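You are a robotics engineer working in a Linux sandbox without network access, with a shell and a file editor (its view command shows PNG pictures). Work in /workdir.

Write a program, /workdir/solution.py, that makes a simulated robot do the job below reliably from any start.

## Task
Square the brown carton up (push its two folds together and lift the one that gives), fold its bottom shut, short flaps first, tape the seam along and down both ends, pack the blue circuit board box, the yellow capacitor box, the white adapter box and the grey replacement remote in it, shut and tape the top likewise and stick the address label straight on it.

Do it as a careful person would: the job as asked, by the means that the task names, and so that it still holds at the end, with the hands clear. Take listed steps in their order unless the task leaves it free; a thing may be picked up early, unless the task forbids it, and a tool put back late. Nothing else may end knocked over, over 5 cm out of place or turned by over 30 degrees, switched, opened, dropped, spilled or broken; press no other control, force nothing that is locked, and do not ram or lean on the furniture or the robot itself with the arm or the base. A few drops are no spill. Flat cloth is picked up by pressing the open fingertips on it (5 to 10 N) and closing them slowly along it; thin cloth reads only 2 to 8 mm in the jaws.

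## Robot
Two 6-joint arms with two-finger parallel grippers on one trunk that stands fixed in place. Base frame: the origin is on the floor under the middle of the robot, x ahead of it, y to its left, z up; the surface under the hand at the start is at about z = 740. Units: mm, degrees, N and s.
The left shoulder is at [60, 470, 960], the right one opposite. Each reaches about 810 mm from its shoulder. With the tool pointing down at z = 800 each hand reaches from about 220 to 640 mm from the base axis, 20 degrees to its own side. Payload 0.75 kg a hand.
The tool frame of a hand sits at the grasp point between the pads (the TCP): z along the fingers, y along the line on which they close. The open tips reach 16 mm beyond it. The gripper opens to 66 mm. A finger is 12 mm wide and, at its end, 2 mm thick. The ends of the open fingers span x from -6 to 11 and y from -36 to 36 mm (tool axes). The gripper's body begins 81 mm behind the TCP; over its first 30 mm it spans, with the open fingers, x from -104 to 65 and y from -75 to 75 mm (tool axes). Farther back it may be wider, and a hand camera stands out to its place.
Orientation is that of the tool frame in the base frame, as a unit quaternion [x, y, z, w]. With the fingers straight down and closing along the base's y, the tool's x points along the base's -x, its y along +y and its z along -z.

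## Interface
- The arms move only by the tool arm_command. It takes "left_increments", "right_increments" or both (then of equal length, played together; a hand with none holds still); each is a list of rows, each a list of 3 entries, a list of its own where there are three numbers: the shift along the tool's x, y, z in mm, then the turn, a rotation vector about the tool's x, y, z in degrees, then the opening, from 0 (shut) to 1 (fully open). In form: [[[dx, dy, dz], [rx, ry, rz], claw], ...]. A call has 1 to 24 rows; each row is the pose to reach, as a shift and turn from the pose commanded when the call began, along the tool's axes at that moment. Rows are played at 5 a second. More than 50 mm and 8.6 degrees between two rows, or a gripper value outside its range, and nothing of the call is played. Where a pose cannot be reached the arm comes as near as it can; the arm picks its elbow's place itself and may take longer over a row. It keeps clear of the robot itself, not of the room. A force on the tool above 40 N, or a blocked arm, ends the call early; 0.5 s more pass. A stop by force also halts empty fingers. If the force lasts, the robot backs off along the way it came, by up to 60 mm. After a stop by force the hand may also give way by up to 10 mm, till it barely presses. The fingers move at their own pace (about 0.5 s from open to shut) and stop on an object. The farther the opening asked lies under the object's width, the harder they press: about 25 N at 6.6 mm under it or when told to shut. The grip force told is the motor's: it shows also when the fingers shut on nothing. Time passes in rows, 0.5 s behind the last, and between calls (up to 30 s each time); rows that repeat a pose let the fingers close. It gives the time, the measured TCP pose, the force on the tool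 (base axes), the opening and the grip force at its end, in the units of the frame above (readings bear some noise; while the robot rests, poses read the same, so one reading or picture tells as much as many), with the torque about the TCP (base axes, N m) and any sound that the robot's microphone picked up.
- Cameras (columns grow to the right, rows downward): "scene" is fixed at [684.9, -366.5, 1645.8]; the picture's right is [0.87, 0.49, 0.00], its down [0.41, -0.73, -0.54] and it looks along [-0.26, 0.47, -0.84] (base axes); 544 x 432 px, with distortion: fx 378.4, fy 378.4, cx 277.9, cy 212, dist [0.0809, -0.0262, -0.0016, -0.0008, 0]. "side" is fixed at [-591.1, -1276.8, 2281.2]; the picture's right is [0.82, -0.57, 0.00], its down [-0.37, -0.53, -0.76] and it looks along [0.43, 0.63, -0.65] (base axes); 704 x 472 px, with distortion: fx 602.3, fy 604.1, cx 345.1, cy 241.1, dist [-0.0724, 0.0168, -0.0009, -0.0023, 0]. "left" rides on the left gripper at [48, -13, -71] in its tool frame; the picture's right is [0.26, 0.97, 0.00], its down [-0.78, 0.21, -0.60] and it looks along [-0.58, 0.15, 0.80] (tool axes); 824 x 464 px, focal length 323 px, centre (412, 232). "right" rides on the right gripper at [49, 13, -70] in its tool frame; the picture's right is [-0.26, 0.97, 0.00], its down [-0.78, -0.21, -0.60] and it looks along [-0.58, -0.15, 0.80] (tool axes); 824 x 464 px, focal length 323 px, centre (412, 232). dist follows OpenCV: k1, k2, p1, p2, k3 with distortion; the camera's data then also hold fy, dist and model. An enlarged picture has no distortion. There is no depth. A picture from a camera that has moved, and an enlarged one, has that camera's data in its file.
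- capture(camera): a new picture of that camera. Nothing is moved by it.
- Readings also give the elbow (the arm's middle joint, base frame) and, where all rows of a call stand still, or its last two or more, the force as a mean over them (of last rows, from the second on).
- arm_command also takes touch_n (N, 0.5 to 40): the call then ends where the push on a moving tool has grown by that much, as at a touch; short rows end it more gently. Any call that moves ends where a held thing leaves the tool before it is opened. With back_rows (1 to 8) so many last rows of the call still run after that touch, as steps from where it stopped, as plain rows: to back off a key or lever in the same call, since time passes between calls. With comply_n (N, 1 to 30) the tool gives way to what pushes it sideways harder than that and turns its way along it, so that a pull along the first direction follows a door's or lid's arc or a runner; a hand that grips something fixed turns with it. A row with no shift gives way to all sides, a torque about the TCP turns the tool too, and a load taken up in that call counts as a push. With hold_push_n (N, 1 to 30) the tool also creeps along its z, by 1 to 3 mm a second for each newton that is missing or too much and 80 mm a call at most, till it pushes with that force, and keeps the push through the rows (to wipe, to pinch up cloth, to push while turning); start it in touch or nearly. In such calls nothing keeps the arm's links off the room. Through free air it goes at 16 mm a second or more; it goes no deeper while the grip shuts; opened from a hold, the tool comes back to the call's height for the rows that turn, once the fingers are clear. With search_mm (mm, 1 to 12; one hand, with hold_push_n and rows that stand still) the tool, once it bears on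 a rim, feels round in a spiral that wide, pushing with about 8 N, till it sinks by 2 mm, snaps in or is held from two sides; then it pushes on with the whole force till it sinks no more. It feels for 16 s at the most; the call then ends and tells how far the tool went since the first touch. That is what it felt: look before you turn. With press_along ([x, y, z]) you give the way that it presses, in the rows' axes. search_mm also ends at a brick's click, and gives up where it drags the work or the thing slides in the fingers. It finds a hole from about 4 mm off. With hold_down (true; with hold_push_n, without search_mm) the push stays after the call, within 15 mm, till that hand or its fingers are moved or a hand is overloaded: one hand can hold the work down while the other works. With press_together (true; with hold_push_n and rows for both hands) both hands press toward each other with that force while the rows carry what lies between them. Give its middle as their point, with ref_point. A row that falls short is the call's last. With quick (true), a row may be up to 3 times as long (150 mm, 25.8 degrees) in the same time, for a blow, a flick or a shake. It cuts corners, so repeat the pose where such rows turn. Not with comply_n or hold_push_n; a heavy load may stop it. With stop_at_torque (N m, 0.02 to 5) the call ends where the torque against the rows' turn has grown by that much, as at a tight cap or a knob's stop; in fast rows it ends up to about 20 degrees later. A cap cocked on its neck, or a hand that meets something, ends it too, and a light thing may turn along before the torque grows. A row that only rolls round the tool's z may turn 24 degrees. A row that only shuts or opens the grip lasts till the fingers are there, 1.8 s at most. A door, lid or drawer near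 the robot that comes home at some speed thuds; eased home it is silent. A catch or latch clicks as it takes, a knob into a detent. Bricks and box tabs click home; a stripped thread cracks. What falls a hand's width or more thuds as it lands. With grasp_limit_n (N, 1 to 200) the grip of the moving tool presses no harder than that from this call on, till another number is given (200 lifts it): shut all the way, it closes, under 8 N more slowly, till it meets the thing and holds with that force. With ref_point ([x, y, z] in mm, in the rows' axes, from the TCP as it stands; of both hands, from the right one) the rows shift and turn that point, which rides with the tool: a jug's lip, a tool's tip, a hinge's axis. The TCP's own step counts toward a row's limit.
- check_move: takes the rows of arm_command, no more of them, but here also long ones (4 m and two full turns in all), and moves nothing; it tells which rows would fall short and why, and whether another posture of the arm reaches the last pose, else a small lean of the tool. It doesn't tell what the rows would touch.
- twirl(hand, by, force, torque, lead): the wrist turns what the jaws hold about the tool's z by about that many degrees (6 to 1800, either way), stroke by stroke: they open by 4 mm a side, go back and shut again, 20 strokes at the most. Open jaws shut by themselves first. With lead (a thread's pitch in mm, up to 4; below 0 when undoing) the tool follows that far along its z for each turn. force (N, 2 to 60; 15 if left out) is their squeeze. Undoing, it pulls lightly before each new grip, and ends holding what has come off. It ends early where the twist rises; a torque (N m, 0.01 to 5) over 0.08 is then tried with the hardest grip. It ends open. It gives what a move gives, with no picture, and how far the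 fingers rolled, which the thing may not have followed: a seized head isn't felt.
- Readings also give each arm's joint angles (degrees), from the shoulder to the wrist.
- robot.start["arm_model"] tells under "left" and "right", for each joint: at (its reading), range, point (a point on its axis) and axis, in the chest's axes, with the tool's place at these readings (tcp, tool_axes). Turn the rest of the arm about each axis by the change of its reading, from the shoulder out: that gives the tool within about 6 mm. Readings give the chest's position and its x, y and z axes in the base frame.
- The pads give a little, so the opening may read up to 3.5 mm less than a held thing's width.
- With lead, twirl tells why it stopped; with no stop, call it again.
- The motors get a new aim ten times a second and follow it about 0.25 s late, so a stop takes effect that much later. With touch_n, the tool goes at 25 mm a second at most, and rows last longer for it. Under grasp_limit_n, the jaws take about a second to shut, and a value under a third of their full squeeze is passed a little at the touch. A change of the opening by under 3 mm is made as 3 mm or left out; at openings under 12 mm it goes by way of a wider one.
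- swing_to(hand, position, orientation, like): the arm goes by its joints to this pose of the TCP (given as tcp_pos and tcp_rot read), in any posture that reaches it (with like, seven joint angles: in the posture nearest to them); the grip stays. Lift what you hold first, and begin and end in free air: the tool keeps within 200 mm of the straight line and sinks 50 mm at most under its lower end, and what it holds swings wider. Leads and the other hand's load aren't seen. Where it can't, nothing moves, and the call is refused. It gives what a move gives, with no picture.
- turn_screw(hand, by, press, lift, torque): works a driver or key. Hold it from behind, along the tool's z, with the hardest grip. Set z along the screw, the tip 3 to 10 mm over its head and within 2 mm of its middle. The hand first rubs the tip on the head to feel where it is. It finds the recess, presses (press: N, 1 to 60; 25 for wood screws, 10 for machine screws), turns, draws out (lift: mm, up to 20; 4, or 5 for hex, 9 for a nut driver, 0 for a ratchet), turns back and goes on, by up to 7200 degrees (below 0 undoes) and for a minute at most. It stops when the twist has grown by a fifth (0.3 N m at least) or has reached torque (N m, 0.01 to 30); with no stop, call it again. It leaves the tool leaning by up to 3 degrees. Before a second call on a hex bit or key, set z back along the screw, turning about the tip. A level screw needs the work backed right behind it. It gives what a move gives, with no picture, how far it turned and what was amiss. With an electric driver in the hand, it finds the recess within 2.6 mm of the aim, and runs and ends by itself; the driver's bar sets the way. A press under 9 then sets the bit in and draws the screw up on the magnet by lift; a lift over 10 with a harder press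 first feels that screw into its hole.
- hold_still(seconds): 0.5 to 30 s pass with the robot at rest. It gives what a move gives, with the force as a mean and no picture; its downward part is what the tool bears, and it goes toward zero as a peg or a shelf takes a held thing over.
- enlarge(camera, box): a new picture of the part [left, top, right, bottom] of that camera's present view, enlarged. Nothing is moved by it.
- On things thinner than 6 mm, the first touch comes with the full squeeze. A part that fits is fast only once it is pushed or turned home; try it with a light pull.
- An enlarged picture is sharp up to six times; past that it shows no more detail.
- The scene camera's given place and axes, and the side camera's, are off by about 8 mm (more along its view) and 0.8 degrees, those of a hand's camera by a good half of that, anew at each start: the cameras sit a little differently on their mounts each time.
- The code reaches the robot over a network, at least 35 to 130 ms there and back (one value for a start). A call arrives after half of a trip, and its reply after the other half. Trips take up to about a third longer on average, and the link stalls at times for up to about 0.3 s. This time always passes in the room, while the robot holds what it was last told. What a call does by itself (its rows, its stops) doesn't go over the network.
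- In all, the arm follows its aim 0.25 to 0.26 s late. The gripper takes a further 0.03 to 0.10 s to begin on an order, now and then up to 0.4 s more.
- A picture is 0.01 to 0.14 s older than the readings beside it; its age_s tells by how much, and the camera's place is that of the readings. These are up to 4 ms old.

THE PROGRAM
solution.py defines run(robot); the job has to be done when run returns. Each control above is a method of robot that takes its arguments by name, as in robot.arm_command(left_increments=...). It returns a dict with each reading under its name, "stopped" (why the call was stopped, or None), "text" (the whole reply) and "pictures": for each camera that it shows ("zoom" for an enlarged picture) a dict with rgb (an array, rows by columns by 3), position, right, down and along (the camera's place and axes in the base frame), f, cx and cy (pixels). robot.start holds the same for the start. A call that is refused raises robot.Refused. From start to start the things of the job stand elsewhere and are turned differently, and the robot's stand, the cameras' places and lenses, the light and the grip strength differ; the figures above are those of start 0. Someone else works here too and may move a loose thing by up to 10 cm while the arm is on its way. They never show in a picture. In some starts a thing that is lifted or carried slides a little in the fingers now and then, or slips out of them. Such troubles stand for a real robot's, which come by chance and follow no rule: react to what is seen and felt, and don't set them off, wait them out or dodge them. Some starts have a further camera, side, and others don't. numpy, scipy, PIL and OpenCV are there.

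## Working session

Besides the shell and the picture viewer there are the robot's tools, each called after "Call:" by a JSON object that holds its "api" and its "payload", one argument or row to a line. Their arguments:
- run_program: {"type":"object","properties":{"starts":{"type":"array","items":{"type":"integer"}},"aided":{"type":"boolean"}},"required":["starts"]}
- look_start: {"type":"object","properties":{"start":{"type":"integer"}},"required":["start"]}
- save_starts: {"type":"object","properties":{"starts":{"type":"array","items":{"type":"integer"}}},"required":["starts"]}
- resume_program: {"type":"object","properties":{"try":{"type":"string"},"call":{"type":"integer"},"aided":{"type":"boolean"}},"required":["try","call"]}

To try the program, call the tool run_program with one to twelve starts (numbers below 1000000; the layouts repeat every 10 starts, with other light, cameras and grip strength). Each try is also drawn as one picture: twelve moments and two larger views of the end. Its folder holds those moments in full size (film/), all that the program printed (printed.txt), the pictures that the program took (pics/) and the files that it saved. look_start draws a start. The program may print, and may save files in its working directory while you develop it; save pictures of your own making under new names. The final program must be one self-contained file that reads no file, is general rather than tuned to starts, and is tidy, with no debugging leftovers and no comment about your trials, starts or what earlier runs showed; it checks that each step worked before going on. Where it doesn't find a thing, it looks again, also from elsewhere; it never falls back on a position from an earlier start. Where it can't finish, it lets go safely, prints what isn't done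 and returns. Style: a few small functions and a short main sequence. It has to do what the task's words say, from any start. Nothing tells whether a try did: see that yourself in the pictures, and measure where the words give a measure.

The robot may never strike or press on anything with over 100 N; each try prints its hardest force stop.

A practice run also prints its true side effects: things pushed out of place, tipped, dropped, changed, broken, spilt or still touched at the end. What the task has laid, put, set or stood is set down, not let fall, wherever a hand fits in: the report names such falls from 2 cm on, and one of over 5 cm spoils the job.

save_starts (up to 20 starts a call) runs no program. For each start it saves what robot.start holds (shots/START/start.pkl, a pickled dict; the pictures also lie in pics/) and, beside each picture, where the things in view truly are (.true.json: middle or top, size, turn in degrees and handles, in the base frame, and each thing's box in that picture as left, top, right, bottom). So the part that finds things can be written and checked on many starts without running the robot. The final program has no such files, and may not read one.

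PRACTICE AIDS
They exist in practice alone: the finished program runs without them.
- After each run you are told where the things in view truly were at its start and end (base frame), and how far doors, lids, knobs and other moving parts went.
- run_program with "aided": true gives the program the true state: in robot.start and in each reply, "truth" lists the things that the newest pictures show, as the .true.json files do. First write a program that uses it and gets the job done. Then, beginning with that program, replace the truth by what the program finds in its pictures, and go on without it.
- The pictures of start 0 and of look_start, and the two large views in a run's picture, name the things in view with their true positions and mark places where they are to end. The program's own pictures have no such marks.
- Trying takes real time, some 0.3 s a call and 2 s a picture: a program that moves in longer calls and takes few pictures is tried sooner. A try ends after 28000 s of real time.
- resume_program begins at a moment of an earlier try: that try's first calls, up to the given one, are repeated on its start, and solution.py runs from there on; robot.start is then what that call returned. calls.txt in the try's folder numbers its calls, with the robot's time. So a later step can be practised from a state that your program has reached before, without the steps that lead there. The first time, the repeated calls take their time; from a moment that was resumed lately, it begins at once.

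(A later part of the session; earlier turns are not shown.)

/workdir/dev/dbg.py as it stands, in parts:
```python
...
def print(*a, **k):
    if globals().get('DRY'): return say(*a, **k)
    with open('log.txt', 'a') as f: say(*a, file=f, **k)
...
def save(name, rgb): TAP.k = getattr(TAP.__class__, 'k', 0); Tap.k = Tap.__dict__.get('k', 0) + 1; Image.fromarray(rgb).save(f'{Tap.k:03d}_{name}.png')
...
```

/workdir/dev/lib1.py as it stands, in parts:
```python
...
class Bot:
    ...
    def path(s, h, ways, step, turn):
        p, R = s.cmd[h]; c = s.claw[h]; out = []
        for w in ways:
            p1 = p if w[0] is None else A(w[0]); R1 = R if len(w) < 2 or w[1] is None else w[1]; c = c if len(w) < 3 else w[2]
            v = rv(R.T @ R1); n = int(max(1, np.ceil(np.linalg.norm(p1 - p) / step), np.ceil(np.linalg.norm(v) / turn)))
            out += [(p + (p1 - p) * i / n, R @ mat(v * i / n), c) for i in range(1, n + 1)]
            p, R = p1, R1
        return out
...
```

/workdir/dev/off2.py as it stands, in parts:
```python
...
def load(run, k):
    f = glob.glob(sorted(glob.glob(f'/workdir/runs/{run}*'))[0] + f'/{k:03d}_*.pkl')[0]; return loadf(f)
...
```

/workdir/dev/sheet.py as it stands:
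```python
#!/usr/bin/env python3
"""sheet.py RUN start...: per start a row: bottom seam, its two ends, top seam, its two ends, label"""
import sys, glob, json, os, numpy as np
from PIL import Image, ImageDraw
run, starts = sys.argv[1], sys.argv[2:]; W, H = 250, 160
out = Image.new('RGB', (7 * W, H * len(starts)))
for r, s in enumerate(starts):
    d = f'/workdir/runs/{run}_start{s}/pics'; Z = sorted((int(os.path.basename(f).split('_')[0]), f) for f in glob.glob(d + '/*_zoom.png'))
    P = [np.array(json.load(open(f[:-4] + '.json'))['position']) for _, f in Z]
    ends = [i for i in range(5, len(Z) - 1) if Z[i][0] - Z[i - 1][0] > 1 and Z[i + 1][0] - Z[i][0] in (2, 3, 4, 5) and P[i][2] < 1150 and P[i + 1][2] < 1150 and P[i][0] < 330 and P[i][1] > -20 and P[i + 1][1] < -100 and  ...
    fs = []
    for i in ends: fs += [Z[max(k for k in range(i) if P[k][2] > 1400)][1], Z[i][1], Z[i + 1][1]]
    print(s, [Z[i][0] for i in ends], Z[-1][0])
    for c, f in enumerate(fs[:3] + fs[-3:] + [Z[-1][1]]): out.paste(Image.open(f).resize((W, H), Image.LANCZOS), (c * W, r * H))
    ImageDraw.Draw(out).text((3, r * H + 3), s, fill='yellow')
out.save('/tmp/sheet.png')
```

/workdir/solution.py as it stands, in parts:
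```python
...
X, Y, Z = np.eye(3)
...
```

```bash
cd /workdir; cp solution.py dev/final_085.py; cat > /tmp/in.py <<'E'
import glob, json, os, numpy as np, pickle
from PIL import Image, ImageDraw
W,H=440,250; out=Image.new('RGB',(4*W,3*H)); F={}
for r,s in enumerate(range(82,94)):
    d=f'/workdir/runs/085_start{s}/pics'; Z=sorted((int(os.path.basename(f).split('_')[0]),f) for f in glob.glob(d+'/*_zoom.png'))
    P=[np.array(json.load(open(f[:-4]+'.json'))['position']) for _,f in Z]
    ins=[i for i in range(len(Z)) if np.linalg.norm(P[i]-(290,60,1075))<45 and Z[i][0]>450]
    groups=[i for i in ins if i-1 not in ins]; F[s]=[Z[i][1] for i in groups]; print(s,[(Z[i][0],sum(1 for k in ins if i<=k<i+6)) for i in groups])
    out.paste(Image.open(Z[ins[-1]][1]).resize((W,H),Image.LANCZOS),(r%4*W,r//4*H)); ImageDraw.Draw(out).text((r%4*W+3,r//4*H+3),str(s),fill='yellow')
out.save('/tmp/m.png'); pickle.dump(F,open('/tmp/F.pkl','wb'))
E
python3 /tmp/in.py; nproc
```

```text
82 [(559, 1), (609, 1), (659, 1), (708, 6)]
83 [(530, 1), (578, 1), (638, 1), (688, 2)]
84 [(530, 1), (579, 1), (630, 1), (682, 2)]
85 [(528, 1), (576, 1), (644, 1), (693, 2)]
86 [(531, 1), (581, 1), (640, 1), (692, 2)]
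87 [(529, 1), (576, 1), (626, 1), (675, 2)]
88 [(524, 1), (572, 1), (636, 1), (685, 6)]
89 [(536, 1), (586, 1), (635, 1), (684, 6)]
90 [(522, 1), (571, 1), (619, 1), (666, 2)]
91 [(535, 1), (583, 1), (632, 1), (681, 6)]
92 [(534, 1), (581, 1), (637, 1), (686, 6)]
93 [(569, 1), (620, 1), (667, 1), (716, 2)]
2
```

View /tmp/m.png

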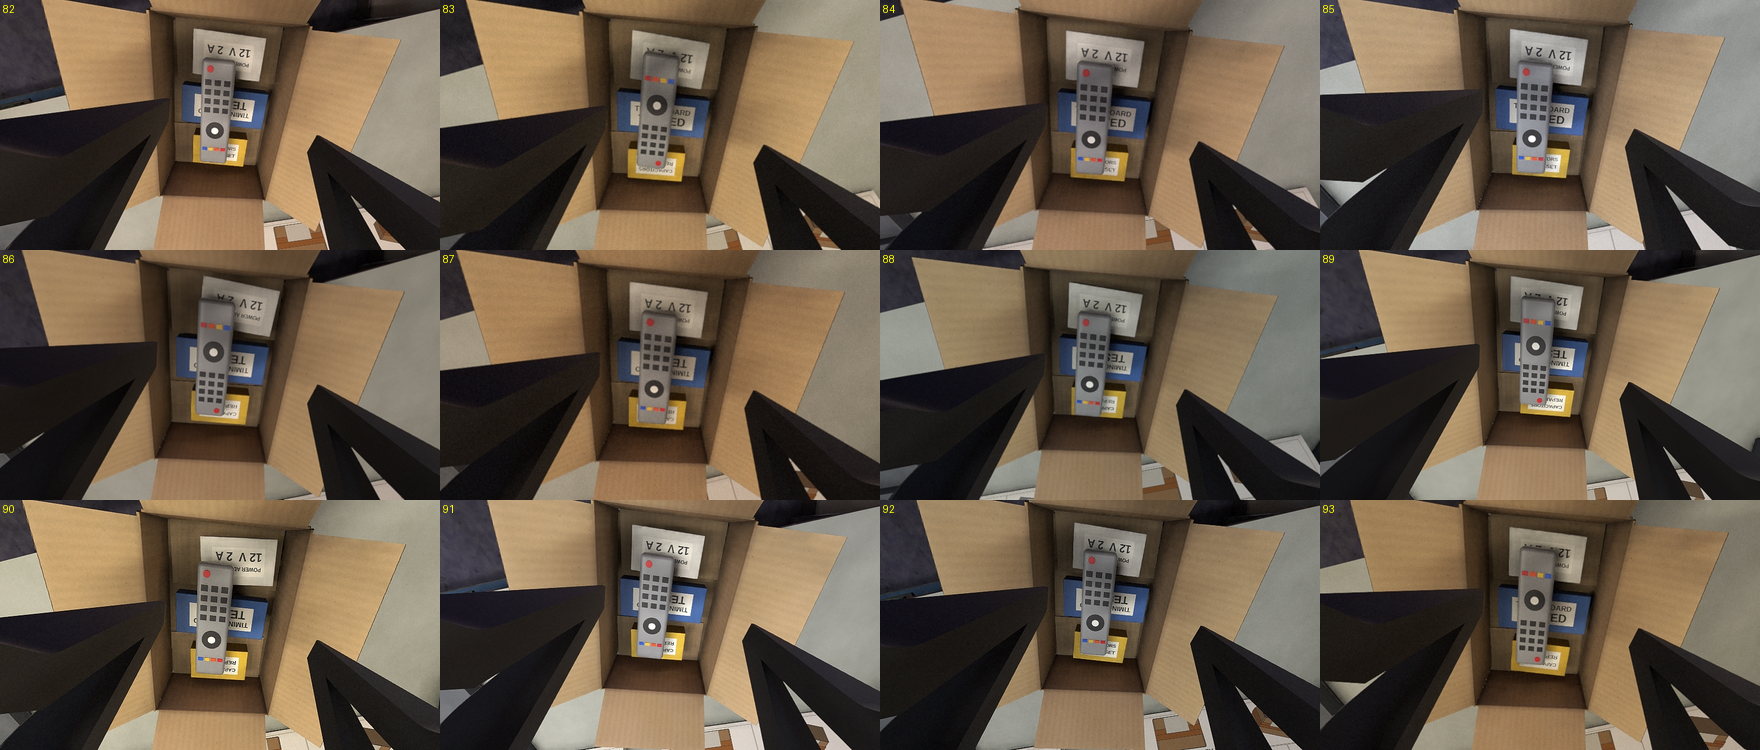

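```bash
cd /workdir; cmp solution.py dev/final_085.py && echo identical; dev/sheet.py 085 82 83 84 85 86 87; cp /tmp/sheet.png /tmp/sheet1.png; dev/sheet.py 085 88 89 90 91 92 93; cp /tmp/sheet.png /tmp/sheet2.png; ls -la /tmp/sheet1.png /tmp/sheet2.png; wc -l solution.py
```

```text
identical
82 [416, 919] 1025
83 [393, 845] 950
84 [394, 839] 945
85 [394, 848] 955
86 [395, 868] 974
87 [396, 829] 932
88 [386, 899] 1006
89 [397, 899] 1008
90 [390, 815] 915
91 [396, 897] 1008
92 [392, 899] 1004
93 [390, 870] 973
-rw-r--r-- 1 agent agent 2400338 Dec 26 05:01 /tmp/sheet1.png
-rw-r--r-- 1 agent agent 2320882 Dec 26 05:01 /tmp/sheet2.png
1594 solution.py
```

View /tmp/sheet1.png

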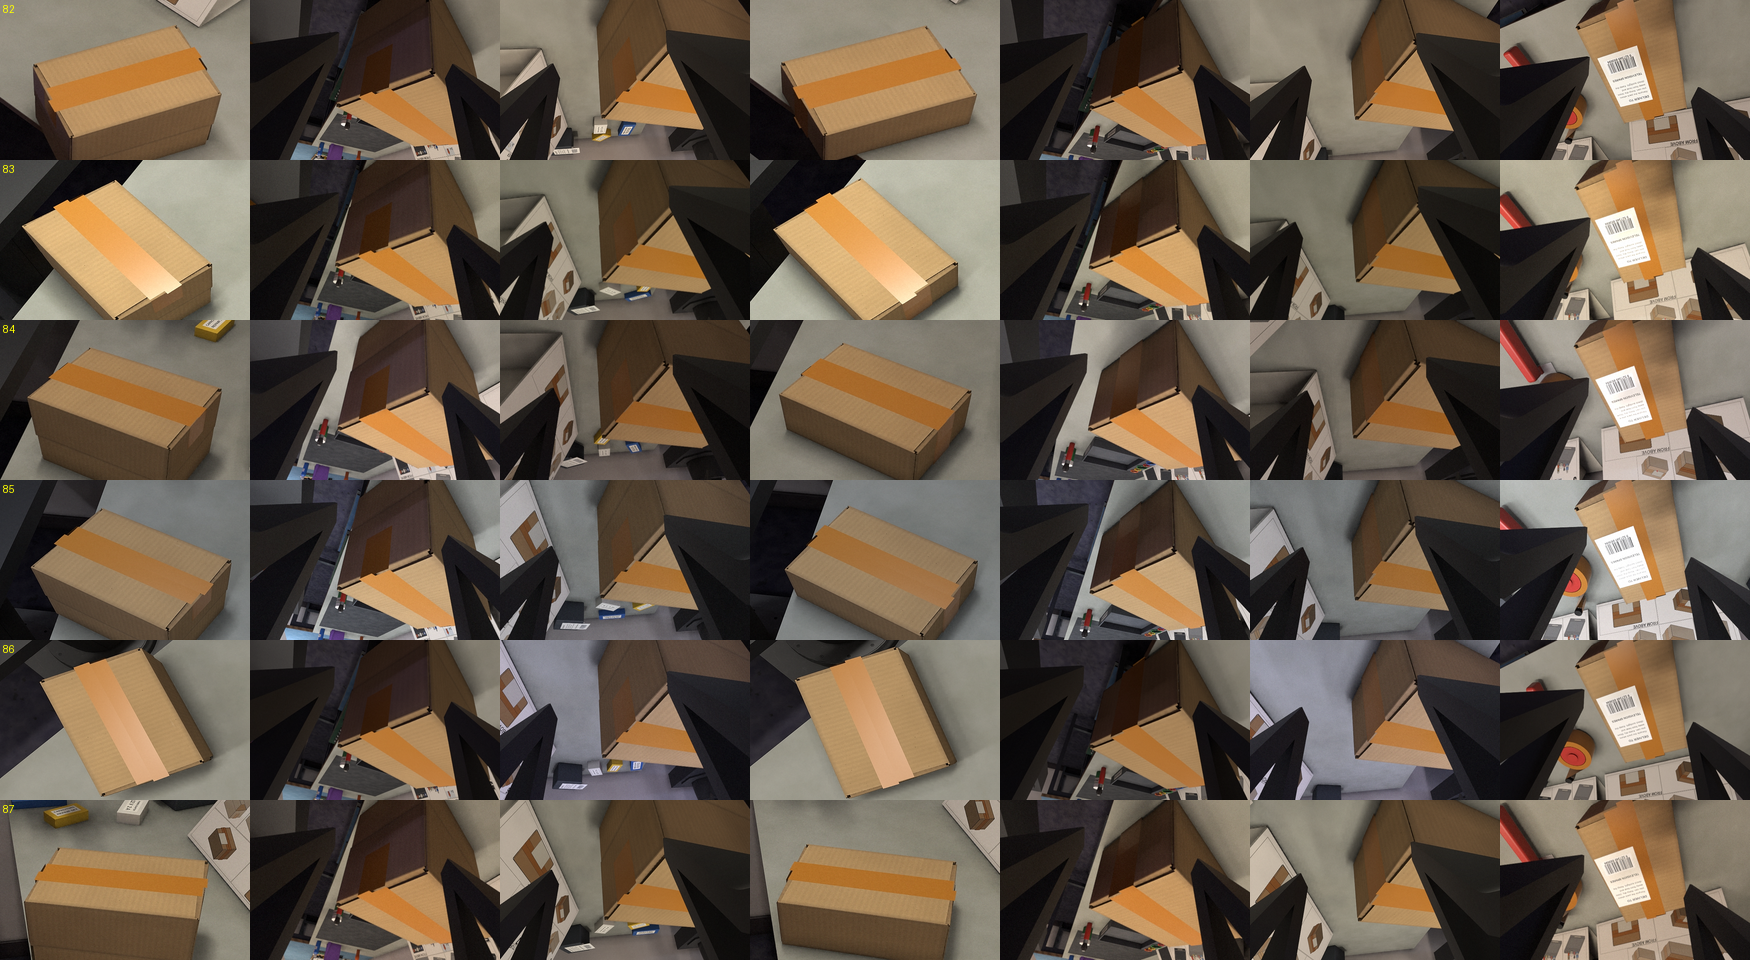

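View /tmp/sheet2.png

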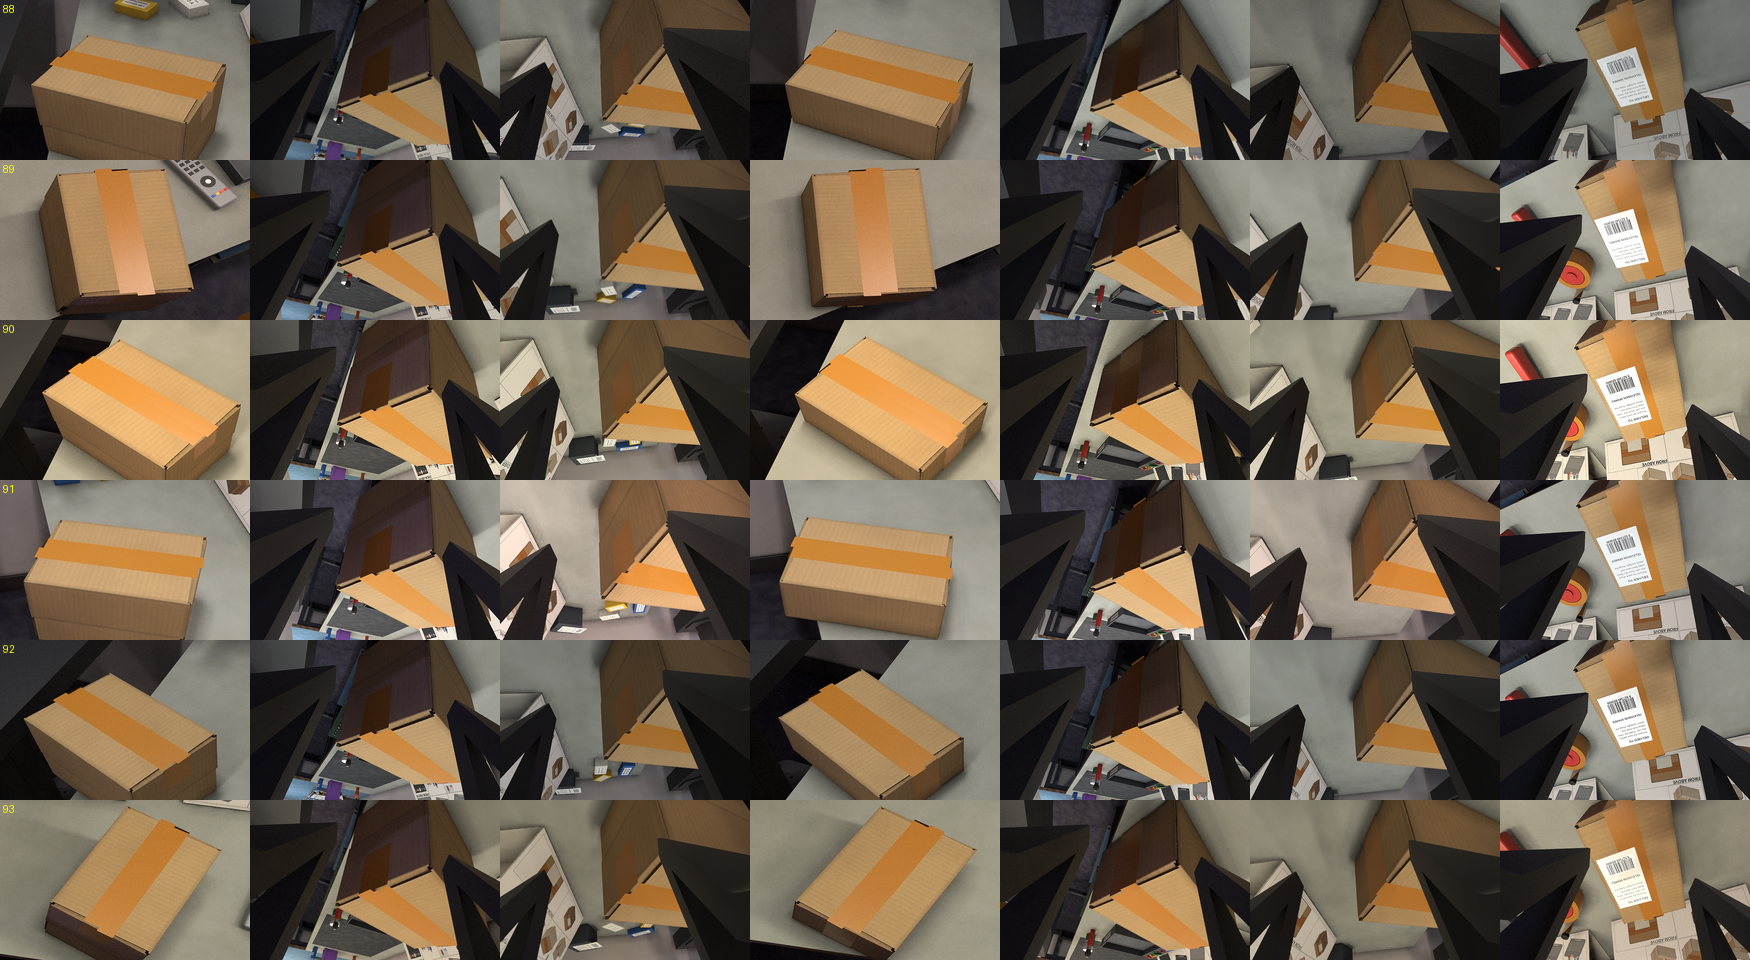

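```bash
cd /workdir; ls -d */ | head -20; ls -d tries/*085* runs/*085* 2>/dev/null | head -20; sed -n 1,25p dev/sheet.py; grep -nE "open\(|truth|pickle|imwrite|\.save\(|TODO|debug|DEBUG|start [0-9]|trial" solution.py | head
```

```text
__pycache__/
dev/
pics/
runs/
shots/
start0/
runs/085_start82
runs/085_start83
runs/085_start84
runs/085_start85
runs/085_start86
runs/085_start87
runs/085_start88
runs/085_start89
runs/085_start90
runs/085_start91
runs/085_start92
runs/085_start93
#!/usr/bin/env python3
"""sheet.py RUN start...: per start a row: bottom seam, its two ends, top seam, its two ends, label"""
import sys, glob, json, os, numpy as np
from PIL import Image, ImageDraw
run, starts = sys.argv[1], sys.argv[2:]; W, H = 250, 160
out = Image.new('RGB', (7 * W, H * len(starts)))
for r, s in enumerate(starts):
    d = f'/workdir/runs/{run}_start{s}/pics'; Z = sorted((int(os.path.basename(f).split('_')[0]), f) for f in glob.glob(d + '/*_zoom.png'))
    P = [np.array(json.load(open(f[:-4] + '.json'))['position']) for _, f in Z]
    ends = [i for i in range(5, len(Z) - 1) if Z[i][0] - Z[i - 1][0] > 1 and Z[i + 1][0] - Z[i][0] in (2, 3, 4, 5) and P[i][2] < 1150 and P[i + 1][2] < 1150 and P[i][0] < 330 and P[i][1] > -20 and P[i + 1][1] < -100 and P[i+1][0] > 400]
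    fs = []
    for i in ends: fs += [Z[max(k for k in range(i) if P[k][2] > 1400)][1], Z[i][1], Z[i + 1][1]]
    print(s, [Z[i][0] for i in ends], Z[-1][0])
    for c, f in enumerate(fs[:3] + fs[-3:] + [Z[-1][1]]): out.paste(Image.open(f).resize((W, H), Image.LANCZOS), (c * W, r * H))
    ImageDraw.Draw(out).text((3, r * H + 3), s, fill='yellow')
out.save('/tmp/sheet.png')
510:            trials = random.multivariate_normal(0 * middle, shape, 48)
511:            elite = trials[np.argsort([-score(middle + trial) for trial in trials])[:10]]
```

```bash
cd /workdir/runs; for s in 82 83 91; do echo "== $s"; ls 085_start$s | head; cat 085_start$s/printed.txt | tail -15; grep -niE "stop|force|left the|leav" 085_start$s/calls.txt | cut -c1-220 | head -12; done
```

```text
== 82
calls.txt
film
film.png
pics
printed.txt
solution.py
clear_gun_away: stopped in row 7 (right hand): the held thing left the tool
pack: the remote is not seen in the carton
The carton is packed, taped and labelled.
== 83
calls.txt
film
film.png
pics
printed.txt
solution.py
The carton is packed, taped and labelled.
== 91
calls.txt
film
film.png
pics
printed.txt
solution.py
pack: the remote is not seen in the carton
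The carton is packed, taped and labelled.
```

```bash
cd /workdir/runs; head -5 085_start83/calls.txt | cut -c1-250; cmp 085_start83/solution.py ../solution.py && echo same; awk '{print $3}' 085_start83/calls.txt | sort | uniq -c | sort -rn | head
```

```text
1 4.8 s arm_command
2 5.6 s arm_command
3 11.1 s arm_command
4 15.7 s arm_command
5 16.6 s arm_command
same
    886 s
```

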